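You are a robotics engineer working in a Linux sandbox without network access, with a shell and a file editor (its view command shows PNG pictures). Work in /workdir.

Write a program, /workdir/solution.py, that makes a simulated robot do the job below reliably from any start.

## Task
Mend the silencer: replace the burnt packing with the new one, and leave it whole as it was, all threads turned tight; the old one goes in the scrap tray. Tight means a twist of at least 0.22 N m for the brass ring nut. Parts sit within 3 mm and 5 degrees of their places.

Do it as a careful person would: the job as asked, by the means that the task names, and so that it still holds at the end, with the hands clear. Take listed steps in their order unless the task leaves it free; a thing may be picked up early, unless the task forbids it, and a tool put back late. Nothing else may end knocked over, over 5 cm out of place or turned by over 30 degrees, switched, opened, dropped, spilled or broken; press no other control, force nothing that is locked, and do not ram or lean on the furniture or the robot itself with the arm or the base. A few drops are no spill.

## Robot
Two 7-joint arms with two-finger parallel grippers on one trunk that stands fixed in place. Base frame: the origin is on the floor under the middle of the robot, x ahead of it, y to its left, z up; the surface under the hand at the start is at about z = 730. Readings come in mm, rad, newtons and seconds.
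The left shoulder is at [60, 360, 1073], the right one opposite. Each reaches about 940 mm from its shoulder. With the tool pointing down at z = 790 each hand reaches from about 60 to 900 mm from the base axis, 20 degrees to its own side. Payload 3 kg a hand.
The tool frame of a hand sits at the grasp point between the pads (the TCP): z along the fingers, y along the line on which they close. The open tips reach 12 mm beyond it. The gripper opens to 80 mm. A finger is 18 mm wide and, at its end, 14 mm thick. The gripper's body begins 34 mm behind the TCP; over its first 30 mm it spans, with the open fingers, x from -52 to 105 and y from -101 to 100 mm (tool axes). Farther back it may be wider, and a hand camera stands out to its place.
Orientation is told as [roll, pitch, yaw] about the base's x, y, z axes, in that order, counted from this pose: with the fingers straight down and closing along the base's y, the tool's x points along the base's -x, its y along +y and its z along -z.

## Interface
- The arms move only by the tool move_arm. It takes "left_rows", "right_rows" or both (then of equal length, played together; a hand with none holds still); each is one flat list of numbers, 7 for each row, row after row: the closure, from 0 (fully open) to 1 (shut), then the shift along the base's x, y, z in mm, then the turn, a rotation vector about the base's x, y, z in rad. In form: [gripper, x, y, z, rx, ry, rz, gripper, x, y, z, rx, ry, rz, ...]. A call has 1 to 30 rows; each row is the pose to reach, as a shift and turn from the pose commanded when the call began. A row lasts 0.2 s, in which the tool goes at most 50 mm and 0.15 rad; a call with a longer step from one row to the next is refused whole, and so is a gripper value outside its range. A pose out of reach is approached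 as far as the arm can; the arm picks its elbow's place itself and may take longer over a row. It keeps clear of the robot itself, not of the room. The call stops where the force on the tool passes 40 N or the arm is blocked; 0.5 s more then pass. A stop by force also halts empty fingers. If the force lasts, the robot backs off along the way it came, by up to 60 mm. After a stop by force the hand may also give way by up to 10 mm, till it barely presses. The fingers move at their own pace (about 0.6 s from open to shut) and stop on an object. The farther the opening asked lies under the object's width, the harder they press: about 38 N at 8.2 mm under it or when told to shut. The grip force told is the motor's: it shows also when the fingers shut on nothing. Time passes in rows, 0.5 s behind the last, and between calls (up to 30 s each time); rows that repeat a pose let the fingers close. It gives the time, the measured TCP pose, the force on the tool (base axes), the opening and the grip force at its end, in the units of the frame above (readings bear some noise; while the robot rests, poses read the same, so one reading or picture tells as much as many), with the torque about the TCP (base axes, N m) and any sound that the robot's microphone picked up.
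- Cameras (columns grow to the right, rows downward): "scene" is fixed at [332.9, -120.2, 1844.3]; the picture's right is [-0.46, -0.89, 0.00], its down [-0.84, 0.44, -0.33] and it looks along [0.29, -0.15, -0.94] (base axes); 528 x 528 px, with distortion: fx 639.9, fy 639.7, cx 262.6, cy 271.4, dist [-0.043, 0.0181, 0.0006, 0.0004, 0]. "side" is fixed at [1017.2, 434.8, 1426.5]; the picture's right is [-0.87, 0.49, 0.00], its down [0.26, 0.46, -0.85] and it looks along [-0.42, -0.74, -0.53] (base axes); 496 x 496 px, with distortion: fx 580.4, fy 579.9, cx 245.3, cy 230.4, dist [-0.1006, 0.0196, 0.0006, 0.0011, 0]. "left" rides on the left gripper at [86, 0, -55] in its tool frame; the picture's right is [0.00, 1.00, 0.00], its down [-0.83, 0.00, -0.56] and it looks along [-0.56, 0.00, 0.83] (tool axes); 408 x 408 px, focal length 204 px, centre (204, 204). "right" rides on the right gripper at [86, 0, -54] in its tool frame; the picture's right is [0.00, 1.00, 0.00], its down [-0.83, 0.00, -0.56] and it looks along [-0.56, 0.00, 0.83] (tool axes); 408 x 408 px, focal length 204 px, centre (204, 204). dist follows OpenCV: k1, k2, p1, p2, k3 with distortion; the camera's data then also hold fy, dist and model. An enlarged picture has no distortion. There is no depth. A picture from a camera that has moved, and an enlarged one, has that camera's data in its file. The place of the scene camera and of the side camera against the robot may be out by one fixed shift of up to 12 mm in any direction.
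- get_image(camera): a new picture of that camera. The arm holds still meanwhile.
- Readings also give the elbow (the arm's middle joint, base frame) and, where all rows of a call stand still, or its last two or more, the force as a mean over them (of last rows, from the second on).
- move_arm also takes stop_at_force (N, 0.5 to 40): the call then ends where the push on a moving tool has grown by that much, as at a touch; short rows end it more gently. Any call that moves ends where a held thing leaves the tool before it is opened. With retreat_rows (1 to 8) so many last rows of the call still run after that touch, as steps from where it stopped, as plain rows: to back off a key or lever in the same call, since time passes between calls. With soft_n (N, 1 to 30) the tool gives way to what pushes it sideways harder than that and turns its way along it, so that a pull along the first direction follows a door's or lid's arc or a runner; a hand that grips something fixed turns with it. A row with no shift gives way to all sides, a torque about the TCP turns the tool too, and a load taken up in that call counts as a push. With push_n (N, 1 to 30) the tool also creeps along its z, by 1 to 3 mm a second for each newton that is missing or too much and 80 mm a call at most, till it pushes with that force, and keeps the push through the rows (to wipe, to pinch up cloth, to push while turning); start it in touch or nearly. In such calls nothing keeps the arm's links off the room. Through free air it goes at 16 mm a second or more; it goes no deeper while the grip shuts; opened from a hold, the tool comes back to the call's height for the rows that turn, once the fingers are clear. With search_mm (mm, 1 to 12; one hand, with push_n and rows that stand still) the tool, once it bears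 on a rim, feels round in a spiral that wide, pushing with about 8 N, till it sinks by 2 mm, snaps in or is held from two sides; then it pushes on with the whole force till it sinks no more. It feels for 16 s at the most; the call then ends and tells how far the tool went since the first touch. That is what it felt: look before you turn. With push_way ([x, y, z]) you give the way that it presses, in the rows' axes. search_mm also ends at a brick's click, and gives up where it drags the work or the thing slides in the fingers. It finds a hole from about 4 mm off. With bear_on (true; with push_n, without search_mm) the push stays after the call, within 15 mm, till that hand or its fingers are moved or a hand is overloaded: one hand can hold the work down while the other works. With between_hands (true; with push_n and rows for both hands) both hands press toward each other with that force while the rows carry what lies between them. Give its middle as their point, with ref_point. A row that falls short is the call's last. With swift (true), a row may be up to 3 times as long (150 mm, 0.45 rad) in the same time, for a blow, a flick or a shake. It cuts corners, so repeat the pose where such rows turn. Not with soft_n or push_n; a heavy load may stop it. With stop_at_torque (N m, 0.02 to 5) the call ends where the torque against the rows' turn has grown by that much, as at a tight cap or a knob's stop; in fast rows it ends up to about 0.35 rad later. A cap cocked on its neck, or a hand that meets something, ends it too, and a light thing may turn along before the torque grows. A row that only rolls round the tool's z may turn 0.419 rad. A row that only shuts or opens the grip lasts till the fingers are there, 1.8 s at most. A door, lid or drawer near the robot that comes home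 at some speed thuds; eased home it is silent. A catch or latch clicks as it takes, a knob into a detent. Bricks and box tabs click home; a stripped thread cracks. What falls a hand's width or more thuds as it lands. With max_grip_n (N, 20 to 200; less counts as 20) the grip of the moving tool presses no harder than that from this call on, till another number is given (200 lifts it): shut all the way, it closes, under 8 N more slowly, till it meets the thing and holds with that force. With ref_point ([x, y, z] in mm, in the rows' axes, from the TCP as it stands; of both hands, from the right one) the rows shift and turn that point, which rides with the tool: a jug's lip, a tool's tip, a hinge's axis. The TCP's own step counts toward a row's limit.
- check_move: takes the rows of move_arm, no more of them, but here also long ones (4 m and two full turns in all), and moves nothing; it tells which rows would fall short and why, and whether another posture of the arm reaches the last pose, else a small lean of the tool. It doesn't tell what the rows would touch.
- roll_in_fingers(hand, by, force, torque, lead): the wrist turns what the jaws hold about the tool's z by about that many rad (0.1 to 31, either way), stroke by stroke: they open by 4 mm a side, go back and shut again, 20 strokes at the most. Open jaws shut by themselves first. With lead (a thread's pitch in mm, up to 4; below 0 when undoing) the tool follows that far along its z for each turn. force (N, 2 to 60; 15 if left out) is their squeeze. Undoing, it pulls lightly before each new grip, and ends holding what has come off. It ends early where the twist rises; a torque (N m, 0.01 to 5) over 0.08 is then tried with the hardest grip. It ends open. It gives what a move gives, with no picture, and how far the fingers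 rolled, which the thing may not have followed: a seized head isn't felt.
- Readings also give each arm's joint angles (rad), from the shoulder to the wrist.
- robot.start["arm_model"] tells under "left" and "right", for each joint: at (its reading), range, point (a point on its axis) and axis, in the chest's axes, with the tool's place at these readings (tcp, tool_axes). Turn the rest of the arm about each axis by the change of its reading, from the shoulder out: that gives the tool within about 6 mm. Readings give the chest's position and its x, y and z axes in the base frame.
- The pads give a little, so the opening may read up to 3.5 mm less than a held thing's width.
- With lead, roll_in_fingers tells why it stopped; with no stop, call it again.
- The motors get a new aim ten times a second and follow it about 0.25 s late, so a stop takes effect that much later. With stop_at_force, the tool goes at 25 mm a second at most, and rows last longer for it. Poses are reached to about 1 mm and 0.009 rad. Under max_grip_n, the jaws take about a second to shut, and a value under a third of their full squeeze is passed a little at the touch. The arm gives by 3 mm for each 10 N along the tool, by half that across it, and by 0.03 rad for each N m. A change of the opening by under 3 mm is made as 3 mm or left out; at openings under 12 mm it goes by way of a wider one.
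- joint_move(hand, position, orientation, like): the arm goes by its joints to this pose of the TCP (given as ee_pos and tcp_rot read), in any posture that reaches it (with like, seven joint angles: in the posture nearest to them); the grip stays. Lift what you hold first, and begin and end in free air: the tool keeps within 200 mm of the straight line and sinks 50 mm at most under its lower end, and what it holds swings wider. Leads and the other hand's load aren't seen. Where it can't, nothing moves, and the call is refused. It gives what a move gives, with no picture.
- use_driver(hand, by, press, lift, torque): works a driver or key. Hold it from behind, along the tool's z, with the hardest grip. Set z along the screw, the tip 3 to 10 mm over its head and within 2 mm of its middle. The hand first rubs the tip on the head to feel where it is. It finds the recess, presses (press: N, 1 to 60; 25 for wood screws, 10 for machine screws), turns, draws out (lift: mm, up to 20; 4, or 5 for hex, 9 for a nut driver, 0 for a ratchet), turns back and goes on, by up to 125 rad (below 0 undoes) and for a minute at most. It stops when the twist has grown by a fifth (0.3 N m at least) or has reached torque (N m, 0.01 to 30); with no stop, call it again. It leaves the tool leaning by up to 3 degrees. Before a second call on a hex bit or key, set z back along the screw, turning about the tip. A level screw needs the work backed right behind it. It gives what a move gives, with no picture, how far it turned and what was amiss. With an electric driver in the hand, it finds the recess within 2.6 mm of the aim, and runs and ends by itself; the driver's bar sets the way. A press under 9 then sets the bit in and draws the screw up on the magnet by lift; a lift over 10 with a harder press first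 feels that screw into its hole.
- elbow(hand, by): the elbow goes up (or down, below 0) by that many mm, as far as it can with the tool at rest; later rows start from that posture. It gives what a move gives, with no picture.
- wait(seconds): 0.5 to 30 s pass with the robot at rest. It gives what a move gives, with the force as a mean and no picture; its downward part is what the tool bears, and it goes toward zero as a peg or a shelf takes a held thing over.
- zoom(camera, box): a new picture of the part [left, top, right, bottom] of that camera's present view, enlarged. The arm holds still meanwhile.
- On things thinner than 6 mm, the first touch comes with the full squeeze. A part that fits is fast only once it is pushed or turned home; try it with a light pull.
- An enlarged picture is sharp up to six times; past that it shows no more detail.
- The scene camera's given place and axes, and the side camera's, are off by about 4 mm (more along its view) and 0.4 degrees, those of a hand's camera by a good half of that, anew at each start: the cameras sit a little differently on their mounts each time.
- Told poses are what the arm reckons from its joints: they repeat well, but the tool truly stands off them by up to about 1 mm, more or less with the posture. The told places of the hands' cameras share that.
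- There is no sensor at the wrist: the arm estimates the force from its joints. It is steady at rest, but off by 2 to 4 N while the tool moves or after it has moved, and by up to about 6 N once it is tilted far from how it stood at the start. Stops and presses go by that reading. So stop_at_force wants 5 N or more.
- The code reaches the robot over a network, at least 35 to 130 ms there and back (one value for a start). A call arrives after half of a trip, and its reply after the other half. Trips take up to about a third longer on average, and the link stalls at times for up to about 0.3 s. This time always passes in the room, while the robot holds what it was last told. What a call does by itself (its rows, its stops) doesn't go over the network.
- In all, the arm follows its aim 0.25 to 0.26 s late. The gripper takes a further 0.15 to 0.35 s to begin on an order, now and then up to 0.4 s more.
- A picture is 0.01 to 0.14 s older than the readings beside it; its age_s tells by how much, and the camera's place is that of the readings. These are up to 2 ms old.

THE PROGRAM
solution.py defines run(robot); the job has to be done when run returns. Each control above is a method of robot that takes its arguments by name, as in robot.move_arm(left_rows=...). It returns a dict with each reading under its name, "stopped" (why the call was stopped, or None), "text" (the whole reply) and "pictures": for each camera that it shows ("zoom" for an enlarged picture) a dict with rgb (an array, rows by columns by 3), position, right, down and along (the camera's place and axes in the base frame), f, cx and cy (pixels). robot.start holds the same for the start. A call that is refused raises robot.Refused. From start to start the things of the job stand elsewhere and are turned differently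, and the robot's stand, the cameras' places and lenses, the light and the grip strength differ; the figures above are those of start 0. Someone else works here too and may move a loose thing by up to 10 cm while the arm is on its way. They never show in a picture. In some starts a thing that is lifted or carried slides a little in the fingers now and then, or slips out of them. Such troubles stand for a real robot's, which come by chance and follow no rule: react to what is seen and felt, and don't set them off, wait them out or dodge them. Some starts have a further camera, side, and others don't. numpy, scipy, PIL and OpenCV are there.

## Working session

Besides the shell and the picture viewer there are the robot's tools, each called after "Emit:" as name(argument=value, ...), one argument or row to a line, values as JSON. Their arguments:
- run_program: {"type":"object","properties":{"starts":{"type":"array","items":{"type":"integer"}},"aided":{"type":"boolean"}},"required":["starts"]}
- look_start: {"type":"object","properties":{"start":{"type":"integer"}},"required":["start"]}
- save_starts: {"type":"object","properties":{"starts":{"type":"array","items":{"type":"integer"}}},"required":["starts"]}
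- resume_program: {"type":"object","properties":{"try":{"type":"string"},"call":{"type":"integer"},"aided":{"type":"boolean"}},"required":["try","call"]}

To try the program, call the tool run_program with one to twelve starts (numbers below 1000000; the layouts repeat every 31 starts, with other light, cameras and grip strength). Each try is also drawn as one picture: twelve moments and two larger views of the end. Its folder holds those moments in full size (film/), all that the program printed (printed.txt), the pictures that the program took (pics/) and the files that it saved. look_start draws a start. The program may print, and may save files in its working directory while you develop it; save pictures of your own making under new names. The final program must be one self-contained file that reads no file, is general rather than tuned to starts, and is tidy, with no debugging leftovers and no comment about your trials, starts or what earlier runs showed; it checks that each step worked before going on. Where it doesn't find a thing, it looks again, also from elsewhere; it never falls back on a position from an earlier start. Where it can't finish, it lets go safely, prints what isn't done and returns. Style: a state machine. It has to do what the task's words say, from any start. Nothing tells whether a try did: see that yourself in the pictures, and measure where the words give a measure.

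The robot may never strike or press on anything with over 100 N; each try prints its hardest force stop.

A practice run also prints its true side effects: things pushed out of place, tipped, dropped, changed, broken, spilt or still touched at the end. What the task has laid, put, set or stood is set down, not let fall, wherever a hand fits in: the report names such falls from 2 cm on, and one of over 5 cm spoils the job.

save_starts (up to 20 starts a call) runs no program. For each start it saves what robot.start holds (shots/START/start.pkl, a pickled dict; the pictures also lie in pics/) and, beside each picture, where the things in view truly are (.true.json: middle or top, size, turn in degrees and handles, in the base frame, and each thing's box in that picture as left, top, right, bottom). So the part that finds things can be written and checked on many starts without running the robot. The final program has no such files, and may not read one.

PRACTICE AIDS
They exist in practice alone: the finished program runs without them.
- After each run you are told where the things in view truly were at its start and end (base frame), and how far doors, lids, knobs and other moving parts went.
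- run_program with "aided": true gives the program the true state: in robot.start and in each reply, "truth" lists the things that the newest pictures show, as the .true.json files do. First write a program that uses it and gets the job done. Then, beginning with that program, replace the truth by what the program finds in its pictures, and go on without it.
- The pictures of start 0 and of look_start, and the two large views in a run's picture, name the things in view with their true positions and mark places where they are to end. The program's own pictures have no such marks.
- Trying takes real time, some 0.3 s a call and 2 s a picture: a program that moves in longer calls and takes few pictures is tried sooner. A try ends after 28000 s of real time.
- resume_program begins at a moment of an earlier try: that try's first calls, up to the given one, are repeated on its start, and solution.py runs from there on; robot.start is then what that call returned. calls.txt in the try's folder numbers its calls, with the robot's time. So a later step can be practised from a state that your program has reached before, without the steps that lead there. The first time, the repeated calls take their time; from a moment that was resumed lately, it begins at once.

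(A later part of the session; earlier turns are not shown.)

```bash
cd /workdir; cat dev/src/30* dev/src/40*
```

```text
# ---------------------------------------------------------------------------------------------
# The bench: where it is bare, what stands on it, and how high the hand has to stay above it
# ---------------------------------------------------------------------------------------------

TUBE, TRAY, BENCH = "tube", "tray", "bench"  # where a part may go
CELL = 3.0
CORNER = np.array([150.0, -900.0])
CELLS = np.stack(np.meshgrid(np.arange(CORNER[0], 1200, CELL), np.arange(CORNER[1], 900, CELL),
                             indexing="ij"), -1)
LOW_CLUTTER, TALL_CLUTTER, CLUTTER_SLOPE = 60.0, 300.0, 4.0


def lookup(grid, points):
    """A grid's values under points (..., 2 or 3)."""
    index = ((points[..., :2] - CORNER) / CELL + 0.5).astype(np.int32)
    return grid[np.clip(index[..., 0], 0, grid.shape[0] - 1), np.clip(index[..., 1], 0, grid.shape[1] - 1)]


def distance_to(mask):
    return ndimage.distance_transform_edt(~mask) * CELL


def near_segment(a, b, radius):
    """The cells within radius of the line from a to b."""
    a, span = np.asarray(a)[:2], np.asarray(b)[:2] - np.asarray(a)[:2]
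    share = np.clip((CELLS - a) @ span / max(span @ span, 1e-9), 0, 1)
    return flat_distance(CELLS, a + share[..., None] * span) < radius


@dataclass
class Tray:
    centre: np.ndarray
    along: np.ndarray

    def depth_of(self, points):
        """How far inside the rim points lie."""
        offset = points[..., :2] - self.centre[:2]
        return np.minimum(TRAY_LENGTH / 2 - np.abs(offset @ self.along[:2]),
                          TRAY_WIDTH / 2 - np.abs(offset @ np.cross(UP, self.along)[:2]))


class Bench:
    def __init__(self):
        self.level = BENCH_LEVEL
        self.foot = None  # where the tube's axis meets the bench
        self.tray = None
        self.stack = [OLD, SLEEVE, CAP, NUT]  # what is on the tube, from the bottom up
        self.poses = {}
        self.bare = np.zeros(CELLS.shape[:2], bool)
        self.inland = np.zeros(CELLS.shape[:2])
        self.clutter = np.full(CELLS.shape[:2], TALL_CLUTTER, np.float32)

    def set_foot(self, foot):
        self.foot, self.level = foot, foot[2]
        self.poses.update({part: self.seat(part) for part in self.stack})

    def seat(self, part):
        return Pose(self.foot + SEAT[part] * UP)

    def on_tube(self, pose):
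        return bool(flat_distance(pose.centre, self.foot) < 15)

    def seated(self, part):
        """Whether a part of the stack is where it belongs; the nut may be anywhere on its thread."""
        pose = self.poses[part]
        above = pose.centre[2] - self.level - SEAT[part]
        return (above < 2.2 + THREAD_LENGTH * (part is NUT) and pose.lean < 0.07
                and (part.reversible or pose.axis[2] > 0))

    def note(self, part, pose):
        """Enter where a part is; None if that isn't known."""
        self.poses.pop(part, None)
        if part in self.stack:
            self.stack.remove(part)
        if pose is not None:
            self.poses[part] = pose
            if self.on_tube(pose):
                self.stack.append(part)
                self.stack.sort(key=lambda p: self.poses[p].centre[2] + p.length / 2)

    def in_tray(self, part):
        pose = self.poses.get(part)
        return (pose is not None and part not in self.stack and self.tray.depth_of(pose.centre) > 20
                and pose.centre[2] - half_height(part, pose.axis) < self.level + TRAY_FLOOR + 8)

    def posts(self, but):
        """The upright things that may hide a part from a camera."""
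        posts = [(*self.foot[:2], TUBE_RADIUS - 0.5, self.level, self.level + TUBE_TOP),
                 (*self.foot[:2], 24.0, self.level, self.level + COLLAR_TOP)]
        for part, pose in self.poses.items():
            nested = but is not None and SLEEVE in (part, but) and {part, but} & {OLD, NEW} and part in self.stack
            if part is not but and pose.lean < 0.3 and not nested:
                low, high = pose.centre[2] + np.array(part.wall)
                posts.append((*pose.centre[:2], part.radius - 0.5, low, high))
        return posts

    def places(self, step, around=None, within=math.inf):
        """A grid of points on the bench's plane."""
        x, y = np.mgrid[300:1150:step, -850:850:step].reshape(2, -1)
        points = np.column_stack([x, y, np.full(len(x), self.level)])
        return points if around is None else points[flat_distance(points, around) < within]

    def likely_feet(self, view):
        """Where a view seems to show the silencer: nut over cap over sleeve over a red plate."""
        feet = self.places(3)
        feet = feet[view.tint("yellow", feet + (14, 0, TUBE_TOP)) > 0.3]
        axes = np.tile(UP, (len(feet), 1))
        ring = heading(np.arange(16) * math.pi / 8)

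        def share(tint, radius, height):
            return view.tint(tint, feet[:, None] + radius * ring + height * UP).mean(1)

        wall = skin(SLEEVE, feet + SEAT[SLEEVE] * UP, axes, view.eye)
        scores = (share("yellow", 14, TUBE_TOP) * share("blue", 24, SEAT[CAP] + 6)
                  * share("red", 40, 8) * (share("bench", 80, 0) + 0.05)
                  * (1 - view.tint("red", wall).mean(1)) * (1 - view.tint("blue", wall).mean(1)))
        found = []
        while len(found) < 3 and len(feet) and scores.max() > 0.01:
            found.append(feet[scores.argmax()])
            scores[flat_distance(feet, found[-1]) < 40] = 0
        return found

    def likely_poses(self, view, part, around=None, within=math.inf, upright=False):
        """Where a view seems to show a part that stands or lies on the bench."""
        places = self.places(4 if part is NUT else 5, around, within)
        places = places[(lookup(self.inland, places) > 0)
                        & (flat_distance(places, self.foot) > part.radius + 15)]
        axes = [UP] if part.reversible else [UP, -UP]
        if not upright:
            axes += list(heading(np.arange(12 if part.reversible else 24) * math.pi / 12))
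        posts = self.posts(part)
        centres = [places + half_height(part, axis) * UP for axis in axes]
        rim = 0.7 * part.radius * heading(np.arange(3) * 2.1)
        centres = [c[view.tint(part.tint, c[:, None] + rim, posts).max(1) > 0.3] for c in centres]
        threaded = self.foot + np.outer(np.arange(SEAT[part], TUBE_TOP + part.length / 2, 2), UP)
        centres, axes = centres + [threaded, threaded], axes + [UP, UP if part.reversible else -UP]
        axes = [np.tile(axis, (len(c), 1)) for axis, c in zip(axes, centres)]
        return likely_poses(view, part, np.vstack(centres), np.vstack(axes), posts)

    def find_tray(self, view, posts=()):
        """Look for a yellow rectangle of the tray's size; whether there was one."""
        points = np.dstack([CELLS, np.full(CELLS.shape[:2], self.level + 0.8 * TRAY_RIM)])
        evidence = (2 * view.tint("yellow", points, posts, hidden=0.5) - 1).astype(np.float32)
        offsets = np.moveaxis(np.mgrid[-38:39, -38:39], 0, -1) * CELL
        best, tray = 0.0, None
        for along in heading(np.radians(np.arange(0, 180, 3))):
            depth = Tray(np.zeros(3), along).depth_of(offsets)
            inside, around = depth > 0, (depth < 0) & (depth > -12)
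            kernel = (inside / inside.sum() - around / around.sum()).astype(np.float32)
            match = cv2.filter2D(evidence, -1, kernel)
            if match.max() > best:
                best = match.max()
                tray = Tray(at_height(CELLS.reshape(-1, 2)[match.argmax()], self.level), along)
        if best > 1.0:
            self.tray = tray
        return best > 1.0

    def chart(self, views):
        """Note where the views show bare bench, and bound the height of everything else."""
        points = np.dstack([CELLS, np.full(CELLS.shape[:2], self.level)])
        for view in views:
            steep = view.eye[2] - self.level > 0.6 * flat_distance(points, view.eye)
            self.bare |= ndimage.binary_opening(steep & (view.tint("bench", points) > 0.5), iterations=2)
        known = self.bare | near_segment(self.foot, self.foot, PLATE_RADIUS + 8)
        if self.tray is not None:
            known |= self.tray.depth_of(CELLS) > -10
        for part, pose in self.poses.items():
            known |= near_segment(pose.centre, pose.centre, part.radius + 8)
        labels, _ = ndimage.label(distance_to(distance_to(known) > 7) > 7)
        known = labels == lookup(labels, self.foot)
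        self.inland = distance_to(~ndimage.binary_fill_holes(distance_to(distance_to(known) > 45) > 45))
        self.bare |= known

        # Between the robot and the bench's front edge there is only air.
        bearing = np.round(np.degrees(np.arctan2(CELLS[..., 1], CELLS[..., 0]))).astype(int) + 90
        reach = np.linalg.norm(CELLS, axis=-1)
        edge = np.full(181, np.inf)
        np.minimum.at(edge, bearing[known], reach[known])
        depth = distance_to(known | (reach < np.where(np.isinf(edge), 0, edge)[bearing] + CELL))
        wide = distance_to(depth > 45) < 60
        self.clutter = np.minimum(CLUTTER_SLOPE * depth, np.where(wide, TALL_CLUTTER, LOW_CLUTTER))
        self.clutter = self.clutter.astype(np.float32)

    def heights(self, margin, but=None, tube_margin=None):
        """The top of what stands within margin of each cell, leaving one part out."""
        size = 2 * round(margin / CELL) + 1
        grid = cv2.dilate(self.clutter, cv2.getStructuringElement(cv2.MORPH_ELLIPSE, (size, size)))
        if self.tray is not None:
            depth = self.tray.depth_of(CELLS)
            grid[(depth > -margin) & (grid < TRAY_FLOOR)] = TRAY_FLOOR
            grid[(np.abs(depth - 2) < margin + 4) & (grid < TRAY_RIM)] = TRAY_RIM
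        tube_margin = margin if tube_margin is None else tube_margin
        blocks = [(self.foot, self.foot, radius + tube_margin, top) for radius, top in (
            (PLATE_RADIUS, PLATE_TOP), (COLLAR_RADIUS, COLLAR_TOP), (TUBE_RADIUS, TUBE_TOP))]
        for part, pose in self.poses.items():
            if part is not but:
                span = pose.axis * max(part.length / 2 - part.radius / 2, 0)
                radius = part.radius + (tube_margin if part in self.stack else margin)
                blocks.append((pose.centre - span, pose.centre + span, radius,
                               pose.centre[2] + half_height(part, pose.axis) - self.level))
        for a, b, radius, top in blocks:
            grid[near_segment(a, b, radius) & (grid < top)] = top
        return grid + self.level

    def parking_places(self, part, shoulder):
        """(place, cost) of the best few bare places for a part: near the silencer and in easy
        reach, but away from the bench's edges and from whatever the hand could knock."""
        heights = self.heights(0, part) - self.level
        places = self.places(12, self.foot, 400)
        room, from_tall = (lookup(distance_to(heights > top), places) for top in (1, 70))
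        inland, reach = lookup(self.inland, places), flat_distance(places, shoulder)
        costs = (0.1 * flat_distance(places, self.foot) + 0.3 * np.maximum(130 - inland, 0)
                 + 0.5 * np.maximum(125 - from_tall, 0) + 0.6 * np.maximum(part.radius + 55 - room, 0)
                 + 0.3 * np.maximum(reach - 740, 0) + 0.3 * np.maximum(480 - reach, 0))
        costs[(inland < 55) | (room < part.radius + 12)] = np.inf
        found = []
        while len(found) < 4 and np.isfinite(costs.min()):
            found.append((places[costs.argmin()], costs.min()))
            costs[flat_distance(places, found[-1][0]) < 45] = np.inf
        return found

    def tray_places(self, part):
        """(place, cost) of the free places on the tray's floor."""
        room = distance_to(self.heights(0, part) > self.level + TRAY_FLOOR + 1)
        places = [(self.tray.centre + shift * self.tray.along + TRAY_FLOOR * UP, abs(shift))
                  for shift in (0, -28, 28)]
        return [(place, cost) for place, cost in places if lookup(room, place) > part.radius + 5]

    def goal_poses(self, part, goal, shoulder):
        """(pose, cost) pairs for a part at a goal. The cap may have to go there upside down."""
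        if goal == TUBE:
            places = [(self.seat(part).centre + THREAD_LENGTH * (part is NUT) * UP, 0.0)]
        else:
            places = self.tray_places(part) if goal == TRAY else self.parking_places(part, shoulder)
            places = [(place + part.length / 2 * UP, cost) for place, cost in places]
        poses = [(Pose(centre), cost) for centre, cost in places]
        if not part.reversible:
            poses += [(Pose(centre + 3.5 * (goal == TUBE) * UP, -UP), cost + 500) for centre, cost in places]
        return poses


# ---------------------------------------------------------------------------------------------
# The arm and its cameras
# ---------------------------------------------------------------------------------------------

FINGERS_DOWN = np.diag([-1.0, 1.0, -1.0])
FULL_OPENING, FINGER_TIP = 80.0, 12.0
UPPER_ARM, FOREARM, FOREARM_KINK, WRIST_BACK, WRIST_ASIDE = 326.6, 392.8, 0.21, 207.0, 88.0
BRISK, STEADY, SLOW = 40.0, 20.0, 2.5  # mm a row


class Setback(Exception):
    """A step didn't work; the job goes on from what is known."""


def tool_at(bearing, tilt=0.0):
    """Fingers down, the camera on the robot's side, then tilted to point along the bearing."""
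    return turn(bearing * UP) @ turn([0, -tilt, 0]) @ FINGERS_DOWN


class Arm:
    def __init__(self, robot, side):
        self.robot, self.side = robot, side
        model = robot.start["arm_model"][side]
        self.shoulder = np.add(robot.start["chest position"], model["point"][1])
        self.roll_sign = np.sign(np.dot(model["axis"][6], np.array(model["tool_axes"])[:, 2]))
        self.roll_range = np.array(model["range"][6])
        self.resting_place = np.array([330.0, math.copysign(200, self.shoulder[1]), 1180.0])
        self.read(robot.start)
        self.closure = 1 - min(self.opening / FULL_OPENING, 1.0)
        self.camera = Camera(robot, side, self)

    def read(self, reply, aim=None):
        """Take the readings. aim: the commanded pose, where that isn't the measured one."""
        self.tcp = np.array(reply[f"{self.side}_ee_pos"], float)
        self.tool = Rotation.from_euler("xyz", reply[f"{self.side}_tcp_rot"]).as_matrix() @ FINGERS_DOWN
        self.opening = reply[f"{self.side}_width"]
        self.roll = reply[f"{self.side}_joint angles"][6]
        self.stopped = reply["stopped"]
        self.aim = (self.tcp, self.tool) if aim is None or self.stopped else aim

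    def bearing(self, point):
        return math.atan2(point[1] - self.shoulder[1], point[0] - self.shoulder[0])

    def posture(self, tcps, tools):
        """For tool poses, with the elbow up: the distance from shoulder to wrist, the wrist's
        bend (below 0 is backward), how far the tool points out of the arm's plane, and joint 7."""
        fingers = tools[..., 2]
        back = tcps - WRIST_BACK * fingers - self.shoulder
        wrist = back
        for _ in range(3):
            span = np.linalg.norm(wrist, axis=-1)
            out = unit(wrist * (1, 1, 0))
            normal = np.cross(UP, out)
            cos = (FOREARM ** 2 + span ** 2 - UPPER_ARM ** 2) / (2 * FOREARM * span)
            pitch = np.arcsin(wrist[..., 2] / span) - np.arccos(np.clip(cos, -1, 1)) - FOREARM_KINK
            forearm = np.cos(pitch)[..., None] * out + np.sin(pitch)[..., None] * UP
            along = np.sum(forearm * fingers, -1)
            aside = unit(forearm - along[..., None] * fingers + 0.6 * np.cross(fingers, normal))
            wrist = back - WRIST_ASIDE * aside
        bend = np.arctan2(np.sum(np.cross(forearm, fingers) * normal, -1), along)
        roll = np.arctan2(np.sum(aside * tools[..., 1], -1), -np.sum(aside * tools[..., 0], -1))
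        return (np.linalg.norm(wrist, axis=-1), bend, np.abs(np.sum(fingers * normal, -1)),
                wrap(self.roll_sign * roll, self.roll_range.mean()))

    def strain(self, tcps, tools):
        """How awkward tool poses are for the arm; infinite where they look out of reach."""
        span, bend, aside, roll = self.posture(tcps, tools)
        spare = np.minimum(roll - self.roll_range[0], self.roll_range[1] - roll)
        strain = (0.5 * np.maximum(span - 650, 0) + 0.3 * np.maximum(380 - span, 0) + 10 * aside
                  + 40 * np.maximum(-bend - aside, 0) + 3 * np.abs(roll) + 20 * np.maximum(0.7 - spare, 0))
        return np.where((span < 708) & (span > 250) & (spare > 0.2), strain, np.inf)

    def sweep(self, tcp, tool, count):
        """Poses from here to there, turning the way that joint 7 allows. Where both poses have
        the same side up, so have all between them."""
        shares = np.linspace(0, 1, count)[:, None]
        tcps = self.tcp + shares * (tcp - self.tcp)
        spine = self.tool[2] if self.tool[2] @ tool[2] > 0.9 else UP
        tip = rotvec_of(turn_between(self.tool @ spine, tool @ spine))
        twist = rotvec_of((turn(tip) @ self.tool).T @ tool) @ spine
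        ways = [turn(shares * tip) @ self.tool @ turn(shares * angle * spine)
                for angle in (twist, twist - math.copysign(2 * math.pi, twist))]
        rolls = self.posture(tcps, ways[0])[3]
        ends = np.unwrap(np.append(self.roll, rolls))[-1]
        return tcps, ways[int(abs(ends - rolls[-1]) > 1)]

    def rows(self, poses):
        """The rows for poses (TCP, tool axes); their turns may run on past half a turn."""
        rows, last = [], np.zeros(3)
        for tcp, tool in poses:
            rotvec = rotvec_of(tool @ self.aim[1].T)
            last = min(rotvec, rotvec - 2 * math.pi * unit(rotvec), key=lambda v: np.linalg.norm(v - last))
            rows += [float(value) for value in (self.closure, *(tcp - self.aim[0]), *last)]
        return rows

    def reaches(self, tcp, tool, rise):
        """Whether the arm can go to rise mm above a pose, and down to it."""
        poses = list(zip(*self.sweep(tcp + rise * UP, tool, 12)))[1:] + [(tcp, tool)]
        try:
            return "fall short" not in self.robot.check_move(**{f"{self.side}_rows": self.rows(poses)})["text"]
        except self.robot.Refused:
            return False

    def play(self, poses, **options):
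        """One row for each pose (TCP, tool axes); whether they ran without a stop."""
        self.read(self.robot.move_arm(**{f"{self.side}_rows": self.rows(poses)}, **options), poses[-1])
        return not self.stopped

    def follow(self, stops, step, **options):
        """Go through poses at step mm a row, and come to rest; whether nothing stopped the arm."""
        corners = [self.aim] + list(stops)
        tcps = np.array([tcp for tcp, _ in corners])
        tools = Rotation.from_matrix([tool for _, tool in corners])
        turns = (tools[1:] * tools[:-1].inv()).magnitude()
        lengths = np.maximum(np.linalg.norm(np.diff(tcps, axis=0), axis=1) / step,
                             turns / min(0.13, 0.005 * step))
        times = np.append(0, np.cumsum(lengths + 1e-6))
        ticks = np.linspace(0, times[-1], math.ceil(times[-1]) + 1)[1:]
        poses = list(zip(np.column_stack([np.interp(ticks, times, column) for column in tcps.T]),
                         Slerp(times, tools)(ticks).as_matrix())) + 2 * corners[-1:]
        return all(self.play(poses[first:first + 30], **options) for first in range(0, len(poses), 30))

    def move(self, stops, step=BRISK):
        """Go through poses in free air."""
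        if not self.follow(stops, step):
            raise Setback(f"the arm was stopped: {self.stopped}")

    def rise(self, height):
        self.move([(self.aim[0] + height * UP, self.aim[1])], STEADY / 2)

    def glide(self, tcp, tool):
        """Go straight to a pose, high over the bench."""
        self.move(list(zip(*self.sweep(tcp, tool, 12))))

    def glances(self):
        """Views of what lies before the robot, taken from close to it."""
        for bearing in (-0.6, 0.0, 0.6):
            self.glide(self.resting_place + (120, 0, 0), tool_at(bearing))
            yield self.camera.look()

    def settle(self, tcp, tool):
        """Go to a pose close by, as exactly as the arm can."""
        for _ in range(3):
            self.move([(tcp, tool)], STEADY / 2)
            if flat_distance(tcp, self.tcp) < 0.9 and np.linalg.norm(rotvec_of(tool @ self.tool.T)) < 0.01:
                return
            self.aim = self.tcp, self.tool
        if np.linalg.norm(tcp - self.tcp) > 2.5:
            raise Setback("the arm doesn't get where it should")

    def slide(self, z, force, step=SLOW):
        """Go straight up or down to this height; whether something stopped the tool on the way."""
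        tcp, tool = self.aim
        if self.follow([(at_height(tcp, z), tool)], step, stop_at_force=force):
            return False
        if "row's line" in self.stopped:
            self.aim = at_height(tcp, self.tcp[2]), tool
        return True

    def feel_down(self):
        """Feel round for the opening that the held part has missed."""
        self.play([self.aim], push_n=8.0, search_mm=4.0, push_way=[0, 0, -1])
        self.aim = self.tcp, self.tool

    def set_jaws(self, opening):
        self.closure = 1 - min(opening / FULL_OPENING, 1.0)
        self.play([self.aim], max_grip_n=GRIP_FORCE)

    def holds(self, part):
        return self.closure > 0.99 and abs(self.opening - 2 * part.radius) < 5

    def wound_up(self, point, way):
        """The tool's axes over a point from which half a turn and more about its z, one way (1) or the
        other (-1), keeps joint 7 near the middle of its range, so that the elbow stays put."""
        return tool_at(self.bearing(point) - self.roll_sign * self.roll_range.mean() + way * 1.8)

    def twist(self, by, force, **options):
        """Roll the ring nut in the fingers, following its thread."""
        self.read(self.robot.roll_in_fingers(hand=self.side, by=by, force=force,
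                                             lead=math.copysign(PITCH, by), **options))
        self.closure = 1.0 if self.opening < 2 * NUT.radius + 2 else 1 - self.opening / FULL_OPENING
        return self.stopped or ""

    def wait(self, seconds):
        self.read(self.robot.wait(seconds=seconds), self.aim)

    def raise_elbow(self):
        self.read(self.robot.elbow(hand=self.side, by=150))


class Camera:
    def __init__(self, robot, name, arm=None):
        self.robot, self.name, self.arm = robot, name, arm
        self.mount = np.zeros(6)
        self.bench_tone = None
        self.first = self.view_of(robot.start["pictures"][name])

    def view_of(self, picture):
        hand = self.arm and (self.arm.tcp, self.arm.tool, self.arm.opening)
        return View(picture, hand, self.mount, USUAL_BENCH_TONE if self.bench_tone is None else self.bench_tone)

    def look(self):
        view = self.view_of(self.robot.get_image(camera=self.name)["pictures"][self.name])
        if self.bench_tone is None:
            self.bench_tone = view.find_bench_tone()
            if self.bench_tone is not None:
                view.bench_tone = self.bench_tone
        return view

    def look_at(self, shape, pose, slack):
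        """An enlarged view of a shape, with slack mm of room around it."""
        ring = (shape.radius + slack) * heading(np.arange(12) * math.pi / 6)
        reach = (shape.length / 2 + slack) * UP
        points = np.vstack([ring + reach, ring - reach]) @ turn_between(UP, pose.axis).T + pose.centre
        if self.arm:
            tcp, tool, _ = self.first.hand
            points = (points - self.arm.tcp) @ self.arm.tool @ tool.T + tcp
        size = self.first.size
        pixels = np.clip(self.first.project(points), 0, size)
        half = np.clip(np.ptp(pixels, axis=0).max(), size.min() / 4, size.min()) / 2
        middle = np.clip((pixels.min(0) + pixels.max(0)) / 2, half, size - half)
        box = [int(round(v)) for v in (*(middle - half), *(middle + half))]
        return self.view_of(self.robot.zoom(camera=self.name, box=box)["pictures"]["zoom"])
```

```bash
cd /workdir; cat dev/src/50* dev/src/55*
```

```text
# ---------------------------------------------------------------------------------------------
# Choosing grips and ways
# ---------------------------------------------------------------------------------------------

GRIP_FORCE = 40.0
MOST_DROP = 14.0  # how far a part may have left to go when it is let go


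def slab(corners, ys, spacing=4.0):
    """Points of the tool frame: a line through corners (x, z), repeated at each y."""
    corners = np.array(corners, float)
    line = np.vstack([np.linspace(a, b, math.ceil(np.linalg.norm(b - a) / spacing) + 1)
                      for a, b in zip(corners, corners[1:])])
    return np.array([(x, y, z) for x, z in line for y in ys])


HAND = np.vstack([
    slab([(-32, -100), (-32, -62), (-22, -34), (22, -34), (32, -62), (32, -100)], np.linspace(-104, 104, 15)),
    slab([(-52, -85), (-52, -40), (-24, -40)], (-20, 0, 20)),
    slab([(30, -92), (66, -72), (88, -45), (106, -62), (106, -88)], (-16, 0, 16)),
    slab([(-65, -270), (-65, -100), (65, -100), (65, -270)], np.linspace(-90, 90, 7), 25)])


def opening_for(part):
    return min(FULL_OPENING, 2 * part.radius + 22)


def hand_points(opening, shut_to=None):
    """Points on the hand, with the fingers anywhere between two openings."""
    inner = (opening if shut_to is None else shut_to + 3) / 2
    ys = np.linspace(inner, opening / 2 + 15, 3)
    return np.vstack([HAND, slab([(-9.5, -34), (-9.5, 12), (9.5, 12), (9.5, -34)], np.append(ys, -ys), 6),
                      slab([(-12, -34), (-12, -12), (12, -12), (12, -34)],
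                           (opening / 2 + 30, -opening / 2 - 30), 8)])


def part_points(part, pose):
    disc = np.vstack([r * heading(np.arange(16) * math.pi / 8) for r in (part.radius, part.radius / 2, 0)])
    points = np.vstack([disc + h * UP for h in np.linspace(-0.5, 0.5, 5) * part.length])
    return points @ turn_between(UP, pose.axis).T + pose.centre


def lift_needed(heights, tcps, tools, points):
    """How far each tool pose has to rise for its points to be above the heights."""
    lifts = np.zeros(len(tcps))
    for i in range(0, len(tcps), 400):
        placed = points @ tools[i:i + 400].transpose(0, 2, 1) + tcps[i:i + 400, None]
        lifts[i:i + 400] = np.max(lookup(heights, placed) - placed[..., 2], 1)
    return lifts


def route(arm, heights, tcp, tool, points, clearance):
    """A way to a pose that keeps the points above the heights and climbs no higher than it must."""
    tcps, tools = arm.sweep(tcp, tool, 41)
    z = tcps[:, 2] + lift_needed(heights, tcps, tools, points) + clearance
    z[[0, -1]] = np.maximum(z[[0, -1]], tcps[[0, -1], 2])
    stride = flat_distance(tcps[0], tcps[1]) + 100 * np.linalg.norm(rotvec_of(tools[1] @ tools[0].T))
    index = np.arange(len(z))
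    z = np.max(z - 3 * stride * np.maximum(np.abs(index[:, None] - index) - 1, 0), 1)
    z = np.minimum(np.maximum.accumulate(z), np.maximum.accumulate(z[::-1])[::-1])
    return [(at_height(p, height), axes) for p, height, axes in zip(tcps, z, tools)] + [(tcp, tool)]


@dataclass
class Grips:
    """Poses of the tool in a part's own frame, and how much less than ideal each is."""
    tcps: np.ndarray
    tools: np.ndarray
    costs: np.ndarray


def grips_on(part):
    """Grips across a part's wall, from either end, at many slants and depths."""
    slants = (0, 0.2, 0.35, 0.5, 0.7, 0.95, 1.2, math.pi / 2)
    depths = (*range(-7, 11), 12, 14, 16, 18, 22, 30, 45)
    grips = []
    for end, slant in itertools.product((1, -1), sorted({*slants, *np.negative(slants)})):
        tool = tool_at(0, slant + math.pi * (end < 0))
        hand = HAND @ tool.T
        hand = hand[np.hypot(hand[:, 0], hand[:, 1]) < part.radius + 2.5]
        pad = min(FINGER_TIP / max(math.cos(slant), 0.01), 9 / max(abs(math.sin(slant)), 0.01))
        low, high = sorted(end * np.array(part.wall))
        for depth in depths:
            height = part.length / 2 - depth
            touching = min(high, height + pad) - max(low, height - pad)
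            if touching >= 4 and np.all(end * hand[:, 2] > depth + 2):
                room_to_slide = high - (height - pad)
                cost = 2 * max(20 - room_to_slide, 0) + 0.1 * abs(depth - 12) + 12 * abs(slant)
                grips.append((end * height * UP, tool, cost))
    return Grips(*map(np.array, zip(*grips)))


def grip_as_held(held):
    """The one grip that goes with a part's pose in the tool frame."""
    tool = turn_between(held.axis, UP)
    return Grips(np.array([-tool @ held.centre]), tool[None], np.zeros(1))


class Postures:
    """For each grip, the ways in which the hand can stand on a part that has one of some poses.

    places: (pose, cost) pairs. With drop, the hand may stop that far above a pose.
    """

    def __init__(self, arm, bench, part, grips, places, drop=0.0):
        self.arm, self.grips, self.poses, self.rises = arm, grips, [], []
        points = hand_points(opening_for(part), 2 * part.radius)
        columns, maps = [], {}
        for pose, cost in places:
            on_tube = bench.on_tube(pose)
            if on_tube not in maps:
                maps[on_tube] = [bench.heights(margin, part, 2.0 if on_tube else None) for margin in (5, 15)]
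            first = arm.bearing(pose.centre) if pose.lean < 0.3 else math.atan2(*pose.axis[1::-1])
            spins = turn_between(UP, pose.axis) @ turn(np.outer(first + np.arange(24) * math.pi / 12, UP))
            tools = spins @ grips.tools[:, None]
            tcps = pose.centre + np.einsum("sij,gj->gsi", spins, grips.tcps)
            rise = 50.0
            if on_tube:
                rise = max(rise, bench.level + TUBE_TOP + 20 + part.length / 2 - pose.centre[2])
            costs = cost + np.maximum(arm.strain(tcps, tools), arm.strain(tcps + rise * UP, tools))
            costs[(tools[..., 2, 2] > 0.1) | (np.abs(tools[..., 2, 1]) > 0.33)] = np.inf
            open_ = np.isfinite(costs)
            tight, roomy = (lift_needed(heights, tcps[open_], tools[open_], points) + 0.9
                            for heights in maps[on_tube])
            tight = np.maximum(tight, 0)
            costs[open_] += np.where(tight > drop, np.inf, tight * (1 if on_tube else 20) + 25 * (roomy > tight + 0.5))
            costs += 40 * np.abs(tools[..., 2, 1])
            tcps[open_] += tight[:, None] * UP
            columns.append((tcps, tools, costs))
            self.poses += [pose] * len(spins)
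            self.rises += [rise] * len(spins)
        self.tcps, self.tools, self.costs = (np.concatenate(arrays, 1) for arrays in zip(*columns))

    def best(self, grip):
        """(TCP, tool axes, the part's pose) of the best posture for a grip, or None if the robot
        says that it can't reach that one; it is then struck off."""
        column = self.costs[grip].argmin()
        tcp, tool = self.tcps[grip, column], self.tools[grip, column]
        if self.arm.reaches(tcp, tool, self.rises[column]):
            return tcp, tool, self.poses[column]
        self.costs[np.all(self.grips.tools == self.grips.tools[grip], (1, 2)), column] = np.inf
        return None


def choose(grips, *postures):
    """The best postures, one of each set, that share a grip; None if there are none."""
    for _ in range(25):
        costs = grips.costs + sum(p.costs.min(1) for p in postures)
        if np.isinf(costs.min()):
            break
        chosen = [p.best(costs.argmin()) for p in postures]
        if all(chosen):
            return chosen
    return None


# ---------------------------------------------------------------------------------------------
# Finding and measuring the parts
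# ---------------------------------------------------------------------------------------------

CLEARANCE = 20.0
OVERVIEW = 350.0  # the hand's height over the bench for a wide look
GOOD_SUPPORT, SURE_SUPPORT = 0.5, 0.65  # for a part that is expected, and for one that is sought


class Scout:
    """Takes the working hand about the bench and looks, with its camera and the room's."""

    def __init__(self, arm, bench, room_cameras):
        self.arm, self.bench, self.room_cameras = arm, bench, room_cameras

    def travel(self, tcp, tool):
        """Move the empty hand, high enough to pass over a part wherever one may stand."""
        heights = np.maximum(self.bench.heights(CLEARANCE), self.bench.level + SLEEVE.length)
        self.arm.move(route(self.arm, heights, tcp, tool, hand_points(self.arm.opening), CLEARANCE))

    def hover(self, place, height, back=0.0):
        """Hold the hand over a place, or that far back from it, as nearly as can be done."""
        bearing = self.arm.bearing(place)
        asides = np.arange(0, 400, 10)
        tcps = at_height(place, self.bench.level + height) - np.outer(back + asides, heading(bearing))
        tools = np.tile(tool_at(bearing), (len(tcps), 1, 1))
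        lifts = lift_needed(self.bench.heights(CLEARANCE), tcps, tools, hand_points(FULL_OPENING))
        lifts = np.maximum(lifts + CLEARANCE, 0)
        tcps[:, 2] += lifts
        best = np.argmin(self.arm.strain(tcps, tools) + 0.6 * (asides + lifts))
        self.travel(tcps[best], tools[best])

    def tour(self, near):
        """Wide views of the bench from one place after another, beginning near a point."""
        self.hover(near, OVERVIEW, 100)
        yield self.arm.camera.look()
        self.travel(self.arm.resting_place, FINGERS_DOWN)
        for camera in self.room_cameras:
            yield camera.look()
        places = self.bench.places(150, self.bench.foot, 500)
        for place in sorted(places[lookup(self.bench.inland, places) > 20],
                            key=lambda p: flat_distance(p, near)):
            self.hover(place, OVERVIEW - 80, 40)
            yield self.arm.camera.look()

    def measure(self, part, pose, shift=3.0, tilt=0.03, axes=np.eye(3), resting=True):
        """Fit a part that should be about at a pose to an enlarged view; None if it isn't there."""
        view = self.arm.camera.look_at(part, pose, 4 + 2.5 * np.max(shift))
        posts = self.bench.posts(part)
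        sights = [(view, part, 0.0, posts)]
        found = fit(sights, pose, spread(shift, tilt, axes))
        if resting and not part.reversible:
            turned = fit(sights, Pose(pose.centre, -pose.axis), spread(shift, tilt, axes))
            found = max(found, turned, key=lambda f: f.support)
        if resting and found.pose.lean < 0.08:
            up = math.copysign(1, found.pose.axis[2]) if not part.reversible else 1
            found = fit(sights, Pose(found.pose.centre, up * UP), spread(1.0))
        tint = view.tint_share(part, found.pose.centre[None], found.pose.axis[None], posts)[0]
        return found if found.support > GOOD_SUPPORT and tint > 0.3 else None

    def examine(self, part, guess):
        """Go close to where a part seems to be; its pose, or None if it isn't there."""
        self.hover(guess.centre, guess.centre[2] - self.bench.level + half_height(part, guess.axis) + 70)
        guesses = self.bench.likely_poses(self.arm.camera.look(), part, guess.centre, 45)
        fits = []
        for pose in guesses[:3]:
            found = self.measure(part, pose, 4.0, 0.03 if pose.lean < 0.3 else 0.12)
            if found is not None:
                fits.append(found)
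                if found.support > 0.8:
                    break
        best = max(fits, key=lambda f: f.support, default=None)
        return best.pose if best and best.support > SURE_SUPPORT else None

    def find(self, part, near):
        """The pose of a part that may be anywhere on the bench; None if it isn't found."""
        examined = []
        for view in self.tour(near):
            for guess in self.bench.likely_poses(view, part):
                rough = fit([(view, part, 0.0, self.bench.posts(part))], guess, spread(3.0, 0.05))
                if rough.support > 0.35 and all(flat_distance(guess.centre, p) > 15 for p in examined):
                    examined.append(guess.centre)
                    pose = self.examine(part, guess)
                    if pose is not None:
                        return pose
        return None
```

```bash
cd /workdir; cat dev/src/60*
```

```text
# ---------------------------------------------------------------------------------------------
# The job
# ---------------------------------------------------------------------------------------------

TIGHT = 0.38  # N m; 0.22 is the least that will do
NUT_GRIP = 194.0  # the TCP's height at which the finger tips just clear the cap
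MOST_SETBACKS = 30
MOST_TRIES = 12  # at moving any one part


class Job:
    """A state machine: each state is a method that does one step and returns the next state.

    survey -> calibrate -> map_bench -> decide, and from there until all is done
      search                                            a part's place isn't known
      reach -> grasp -> lift -> carry -> align -> set_down -> release     a part has to move
      unscrew -> lift -> ...                            the nut has to come off
      tighten, inspect -> finish
    A Setback in any state leads to recover, and too many of them to give_up.
    """

    def __init__(self, robot):
        self.robot = robot
        self.arms = [Arm(robot, "left"), Arm(robot, "right")]
        self.room_cameras = [Camera(robot, name) for name in ("scene", "side")
                             if name in robot.start["pictures"]]
        self.bench = Bench()
        self.arm = self.scout = None
        self.views = []
        self.part = self.goal = None  # what is being moved, and to the tube, tray or bench
        self.grip = None  # (TCP, tool axes) at which the part is taken or set down
        self.held = None  # the part's pose in the tool frame
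        self.target = None  # the pose that the part is to have
        self.last_seen = {}
        self.tries = collections.Counter()
        self.setbacks = 0
        self.tight = False

    def run(self):
        state = self.survey
        while state is not None:
            try:
                state = state()
            except (Setback, self.robot.Refused) as trouble:
                print(f"{state.__name__}: {trouble}")
                self.setbacks += 1
                if state == self.give_up:
                    break
                state = self.recover if self.setbacks < MOST_SETBACKS else self.give_up

    # Getting to know the bench

    def survey(self):
        """Find the silencer, and choose the arm on its side."""
        for arm in self.arms:
            arm.glide(arm.resting_place, FINGERS_DOWN)
        self.views = [camera.look() for camera in self.room_cameras]
        for view in itertools.chain(list(self.views), *(arm.glances() for arm in self.arms)):
            for foot in self.bench.likely_feet(view):
                self.arm, other = self.arms if foot[1] > 0 else self.arms[::-1]
                other.glide(other.resting_place, FINGERS_DOWN)
                if self.confirm_silencer(foot):
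                    return self.calibrate
        print("The silencer wasn't found.")
        return self.give_up

    def silencer_in(self, views, foot):
        """The sights for fitting the whole silencer."""
        self.bench.set_foot(foot)
        return [(view, part, SEAT[part], self.bench.posts(part))
                for view in views for part in (NUT, CAP)]

    def confirm_silencer(self, guess):
        bearing = self.arm.bearing(guess)
        reach = min(flat_distance(guess, self.arm.shoulder) - 120, 620)
        self.arm.glide(at_height(self.arm.shoulder, guess[2] + OVERVIEW) + reach * heading(bearing),
                       tool_at(bearing))
        view = self.arm.camera.look()
        for foot in self.bench.likely_feet(view):
            if flat_distance(foot, guess) < 60:
                near = self.arm.camera.look_at(CAP, Pose(foot + SEAT[NUT] * UP), 25)
                found = fit(self.silencer_in([near], foot), Pose(foot), spread(4.0))
                if found.support > GOOD_SUPPORT:
                    self.bench.set_foot(found.pose.centre)
                    self.views.append(view)
                    return True
        return False

    def calibrate(self):
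        """Measure the tube's place and the hand camera's mount: its height by a touch, the rest
        from views all round it."""
        arm, foot = self.arm, self.bench.foot
        bearing = arm.bearing(foot)
        views = []
        for spin, height, back in ((1.9, 75, 0), (-1.9, 45, 0), (-0.7, 110, 50), (0, 40, 0)):
            tcp = foot + (TUBE_TOP + height) * UP - back * heading(bearing)
            arm.glide(tcp, tool_at(bearing + spin))
            views.append(arm.camera.look_at(CAP, Pose(foot + (SEAT[CAP] + 8) * UP), 14))
        mount_doubt = (2, 2, 2, 0.005, 0.005, 0.005)
        found = fit(self.silencer_in(views, foot), Pose(foot), spread(3.0, mount=mount_doubt))

        top = found.pose.centre + (TUBE_TOP + FINGER_TIP) * UP
        arm.set_jaws(0)
        arm.settle(top + 12 * UP, tool_at(bearing))
        touched = arm.slide(top[2] - 8, 6.0, SLOW / 2)
        foot = at_height(top, arm.tcp[2] - TUBE_TOP - FINGER_TIP)
        arm.rise(40)
        arm.set_jaws(FULL_OPENING)

        found = fit(self.silencer_in(views, foot), Pose(foot), spread((2, 2, 0), mount=mount_doubt))
        if not touched or found.support < GOOD_SUPPORT:
            raise Setback("the silencer isn't quite where it seemed to be")
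        self.bench.set_foot(found.pose.centre)
        arm.camera.mount = found.mount
        self.views[-1].set_mount(found.mount)
        return self.map_bench

    def map_bench(self):
        """Correct the room's cameras by the silencer's place, chart the bench, find the tray."""
        bench = self.bench
        for camera, view in zip(self.room_cameras, self.views):
            for foot in bench.likely_feet(view):
                if flat_distance(foot, bench.foot) < 30:
                    camera.mount = camera.mount + np.append(bench.foot - foot, np.zeros(3))
                    view.set_mount(camera.mount)
                    break
        bench.chart(self.views)
        scout = Scout(self.arm, bench, self.room_cameras)
        if not any(bench.find_tray(view) for view in itertools.chain(self.views, scout.tour(bench.foot))):
            print("The scrap tray wasn't found.")
            return self.give_up
        bench.chart([])
        self.scout = scout
        return self.decide

    # Choosing what to do

    def decide(self):
        bench, stack = self.bench, self.bench.stack
        lost = [part for part in (OLD, *MENDED) if part not in bench.poses]
        strays = [part for part in MENDED if bench.in_tray(part)]
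        if lost:
            self.part = lost[0]
            return self.search
        if stack != MENDED[:len(stack)]:
            return self.fetch(stack[-1], TRAY if stack[-1] is OLD else BENCH)
        if stack and not bench.seated(stack[-1]):
            return self.fetch(stack[-1], TUBE)
        if strays:
            return self.fetch(strays[0], BENCH)
        if not bench.in_tray(OLD):
            return self.fetch(OLD, TRAY)
        if stack != MENDED:
            return self.fetch(MENDED[len(stack)], TUBE)
        return self.inspect if self.tight else self.tighten

    def fetch(self, part, goal):
        """The state in which moving a part to a goal begins."""
        self.part, self.goal = part, goal
        self.tries[part] += 1
        if self.tries[part] > MOST_TRIES:
            return self.give_up
        if part is NUT and part in self.bench.stack and self.bench.poses[part].lean < 0.15:
            return self.unscrew
        return self.reach

    def search(self):
        pose = self.scout.find(self.part, self.last_seen.get(self.part, self.bench.foot))
        if pose is None:
            print(f"The {self.part.name} wasn't found.")
            return self.give_up
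        self.bench.note(self.part, pose)
        self.bench.chart([self.arm.camera.look()])
        return self.decide

    def plan(self, grips, *source):
        """Postures for taking the part, if it isn't held yet, and for setting it down at its goal
        or else on the bench; None if there are none."""
        for goal in dict.fromkeys((self.goal, BENCH)):
            places = self.bench.goal_poses(self.part, goal, self.arm.shoulder)
            postures = places and choose(
                grips, *source, Postures(self.arm, self.bench, self.part, grips, places, MOST_DROP))
            if postures:
                self.goal = goal
                return postures
        return None

    # Moving a part

    def reach(self):
        """Bring the open hand over the part, and look whether it is still as it was."""
        arm, bench, part = self.arm, self.bench, self.part
        pose = bench.poses[part]
        grips = grips_on(part)
        places = [(pose, 0)] + [(Pose(pose.centre, -pose.axis), 0)] * (part.reversible and pose.lean > 0.3)
        postures = self.plan(grips, Postures(arm, bench, part, grips, places))
        if postures is None:
            return self.make_room()
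        tcp, tool, _ = postures[0]
        top = pose.centre[2] + half_height(part, pose.axis)
        arm.set_jaws(FULL_OPENING)
        self.scout.travel(at_height(tcp, max(tcp[2], top) + 45), tool)
        self.last_seen[part] = pose.centre
        if not (part in bench.stack and bench.seated(part)):
            found = self.scout.measure(part, pose)
            bench.note(part, found and found.pose)
            if found is None or pose.differs(found.pose, 4.0, 0.06):
                return self.decide
        self.grip = tcp + bench.poses[part].centre - pose.centre, tool
        return self.grasp

    def make_room(self):
        """The state in which moving the part's nearest neighbour out of the way begins."""
        poses = self.bench.poses
        gaps = {other: flat_distance(pose.centre, poses[self.part].centre) for other, pose in poses.items()
                if other is not self.part and other not in self.bench.stack}
        if not gaps or min(gaps.values()) > 150:
            print(f"The hand can't get at the {self.part.name}.")
            return self.give_up
        return self.fetch(min(gaps, key=gaps.get), BENCH)

    def grasp(self):
        arm, part = self.arm, self.part
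        tcp, tool = self.grip
        arm.set_jaws(opening_for(part))
        arm.settle(at_height(tcp, arm.tcp[2]), tool)
        for force in (7.0, 10.0):
            if not arm.slide(tcp[2], force, 2 * SLOW) or arm.tcp[2] < tcp[2] + 1.5:
                break
        else:
            raise Setback(f"the hand met something on its way down to the {part.name}")
        arm.set_jaws(0)
        if not arm.holds(part):
            raise Setback(f"the fingers didn't close on the {part.name}")
        self.take(self.bench.poses[part])
        return self.lift

    def take(self, pose):
        """Note that the part, which is at this pose, is now in the hand."""
        self.held = pose.moved(self.arm.tool.T, -self.arm.tool.T @ self.arm.tcp)
        self.bench.note(self.part, None)

    def held_pose(self):
        return self.held.moved(self.arm.tool, self.arm.tcp)

    def check_hold(self):
        if not self.arm.holds(self.part):
            raise Setback(f"the {self.part.name} slipped out of the fingers")

    def look_at_held(self):
        """Measure how the part sits in the fingers."""
        arm = self.arm
        self.check_hold()
        for doubt in (1.0, 2.5):
            found = self.scout.measure(self.part, self.held_pose(), (3 * doubt, 0.7, 3 * doubt),
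                                       (0.01, 0.05 * doubt, 0.01), arm.tool, resting=False)
            if found is not None:
                return self.take(found.pose)
        arm.wait(0.5)
        raise Setback(f"the {self.part.name} doesn't show in the fingers")

    def laden_points(self):
        return np.vstack([hand_points(self.arm.opening), part_points(self.part, self.held)])

    def carrying_heights(self):
        return np.maximum(self.bench.heights(12), self.bench.level + TRAY_RIM)

    def above(self, tcp, tool):
        """The TCP over this one at which hand and part are clear of all below."""
        lift = lift_needed(self.carrying_heights(), tcp[None], tool[None], self.laden_points())[0]
        return tcp + max(lift + CLEARANCE, 0) * UP

    def lift(self):
        """Draw the part straight up, off the tube or the bench."""
        arm = self.arm
        stuck = arm.slide(self.above(*arm.aim)[2], 25.0, 2 * SLOW)
        self.check_hold()
        if stuck:
            raise Setback(f"the {self.part.name} is stuck")
        self.look_at_held()
        return self.carry

    def carry(self):
        arm = self.arm
        postures = self.plan(grip_as_held(self.held))
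        if postures is None:
            raise Setback(f"there is no way to set the {self.part.name} down as it is held")
        tcp, tool, self.target = postures[0]
        self.grip = tcp, tool
        arm.move(route(arm, self.carrying_heights(), self.above(tcp, tool), tool,
                       self.laden_points(), CLEARANCE), STEADY)
        return self.align

    def align(self):
        """Bring the part itself, however it has slid in the fingers, right over its place."""
        arm, bench, planned = self.arm, self.bench, self.held
        self.look_at_held()
        if self.held.differs(planned, 2.0, 0.04):
            return self.lift
        if self.goal == TRAY:
            centre, bottom = self.held_pose().centre, -self.part.length / 2
            post = *centre[:2], self.part.radius + 2, centre[2] + bottom, centre[2] - bottom
            if not bench.find_tray(arm.camera.look(), [post] + bench.posts(None)):
                self.goal = BENCH
            if self.goal == BENCH or bench.tray.depth_of(self.target.centre) < self.part.radius + 12:
                return self.carry
        pose = self.held_pose()
        tool = turn_between(pose.axis, self.target.axis) @ arm.tool
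        arm.settle(at_height(self.target.centre, pose.centre[2]) - tool @ self.held.centre, tool)
        return self.set_down

    def set_down(self):
        """Lower the part until it rests, or until the palm nears the tube's end."""
        arm = self.arm
        home = arm.tcp[2] + self.target.centre[2] - self.held_pose().centre[2]
        end = max(home, self.grip[0][2]) if self.grip[0][2] > home + 3 else home
        for force in (7.0, 10.0, 14.0):
            arm.slide(end - 3 * (end == home), force)
            self.check_hold()
            if arm.tcp[2] < end + 2:
                return self.release
            if self.goal == TUBE and force > 7:
                arm.feel_down()
        raise Setback(f"the {self.part.name} doesn't go down to its place")

    def release(self):
        """Let go, draw the hand up, and look how the part has come to rest."""
        arm, part = self.arm, self.part
        arm.set_jaws(opening_for(part))
        self.held = None
        self.last_seen[part] = self.target.centre
        self.tight = False
        arm.rise(50)
        found = self.scout.measure(part, self.target)
        self.bench.note(part, found and found.pose)
        return self.decide

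    # The nut

    def turn_nut(self, way, height, squeeze, **options):
        """Set the open fingers about the nut and give it two turns, on (1) or off (-1)."""
        arm = self.arm
        tcp = self.bench.foot + height * UP
        tool = arm.wound_up(tcp, way)
        if flat_distance(arm.tcp, tcp) > 3 or arm.tcp[2] > tcp[2] + 12:
            self.scout.travel(tcp + 35 * UP, tool)
            arm.set_jaws(opening_for(NUT))
            if arm.slide(tcp[2], 10.0, 2 * SLOW) and arm.tcp[2] > tcp[2] + 4:
                raise Setback("the hand met something on its way down to the nut")
        else:
            arm.glide(tcp + 4 * UP, tool)
        arm.settle(tcp, tool)
        return arm.twist(way * 4 * math.pi, squeeze, **options)

    def unscrew(self):
        arm = self.arm
        self.tight = False
        for higher, squeeze in ((0, 30), (2.5, 30), (5, 30), (0, 45), (2.5, 60), (5, 60)):
            self.turn_nut(-1, NUT_GRIP + higher, squeeze)
            if arm.holds(NUT):
                self.take(Pose(arm.tcp - (NUT_GRIP - SEAT[NUT]) * UP))
                return self.lift
        raise Setback("the nut doesn't come off")

    def tighten(self):
        """Run the nut down until the twist has twice in a row risen to TIGHT."""
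        stops = 0
        for _ in range(7):
            stopped = self.turn_nut(1, NUT_GRIP + 3.5, 30, torque=TIGHT)
            stops = stops + 1 if "rose to the torque" in stopped else 0
            if stops == 2:
                break
        self.arm.set_jaws(FULL_OPENING)
        self.arm.rise(45)
        seat = self.bench.seat(NUT)
        found = self.scout.measure(NUT, seat)
        self.bench.note(NUT, found and found.pose)
        self.tight = stops == 2 and found is not None and not seat.differs(found.pose, 2.5, 0.08)
        return self.decide if self.tight or found is None else self.fetch(NUT, BENCH)

    # The end

    def inspect(self):
        """Look once more that the burnt packing is in the tray."""
        bench = self.bench
        pose = bench.poses[OLD]
        self.scout.hover(pose.centre, OVERVIEW - 100)
        found = self.scout.measure(OLD, pose)
        bench.note(OLD, found and found.pose)
        bench.find_tray(self.arm.camera.look(), bench.posts(None))
        return self.finish if bench.in_tray(OLD) else self.decide

    def finish(self):
        self.scout.travel(self.arm.resting_place, FINGERS_DOWN)
        print("The silencer is mended, its nut is tight, and the burnt packing is in the tray.")

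    def recover(self):
        """After a setback: go on with the part if it is still held, else draw back and think anew."""
        arm = self.arm
        if self.scout is None:
            if arm is not None:
                arm.move([(at_height(arm.tcp, max(arm.tcp[2], BENCH_LEVEL + OVERVIEW)), arm.tool)], STEADY)
                arm.set_jaws(FULL_OPENING)
            return self.survey
        if "blocked" in (arm.stopped or ""):
            arm.raise_elbow()
        arm.wait(1.5)
        if self.held is not None:
            if arm.holds(self.part):
                self.tries[self.part] += 1
                if self.tries[self.part] % 4 == 0:
                    self.goal = BENCH
                return self.lift if self.tries[self.part] <= MOST_TRIES else self.give_up
            self.last_seen[self.part] = self.held_pose().centre
            self.held = None
        arm.set_jaws(max(opening_for(self.part), arm.opening))
        arm.rise(50)
        arm.set_jaws(FULL_OPENING)
        return self.decide

    def give_up(self):
        """Say what isn't done, set down what is held, and draw the hand back."""
        arm, bench = self.arm, self.bench
        mended = self.scout is not None and bench.stack == MENDED
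        for done, step in ((NEW in bench.stack, "the new packing isn't in the silencer"),
                           (mended, "the silencer isn't put together with the new packing"),
                           (self.tight, "the ring nut hasn't been turned tight"),
                           (self.scout and bench.in_tray(OLD), "the burnt packing isn't in the tray")):
            if not done:
                print(f"Not done: {step}.")
        if self.scout is None:
            return None
        if self.held is not None and arm.holds(self.part):
            arm.slide(bench.level, 10.0, 2 * SLOW)
        arm.set_jaws(FULL_OPENING)
        arm.rise(50)
        self.scout.travel(arm.resting_place, FINGERS_DOWN)
        return None


def run(robot):
    Job(robot).run()
```

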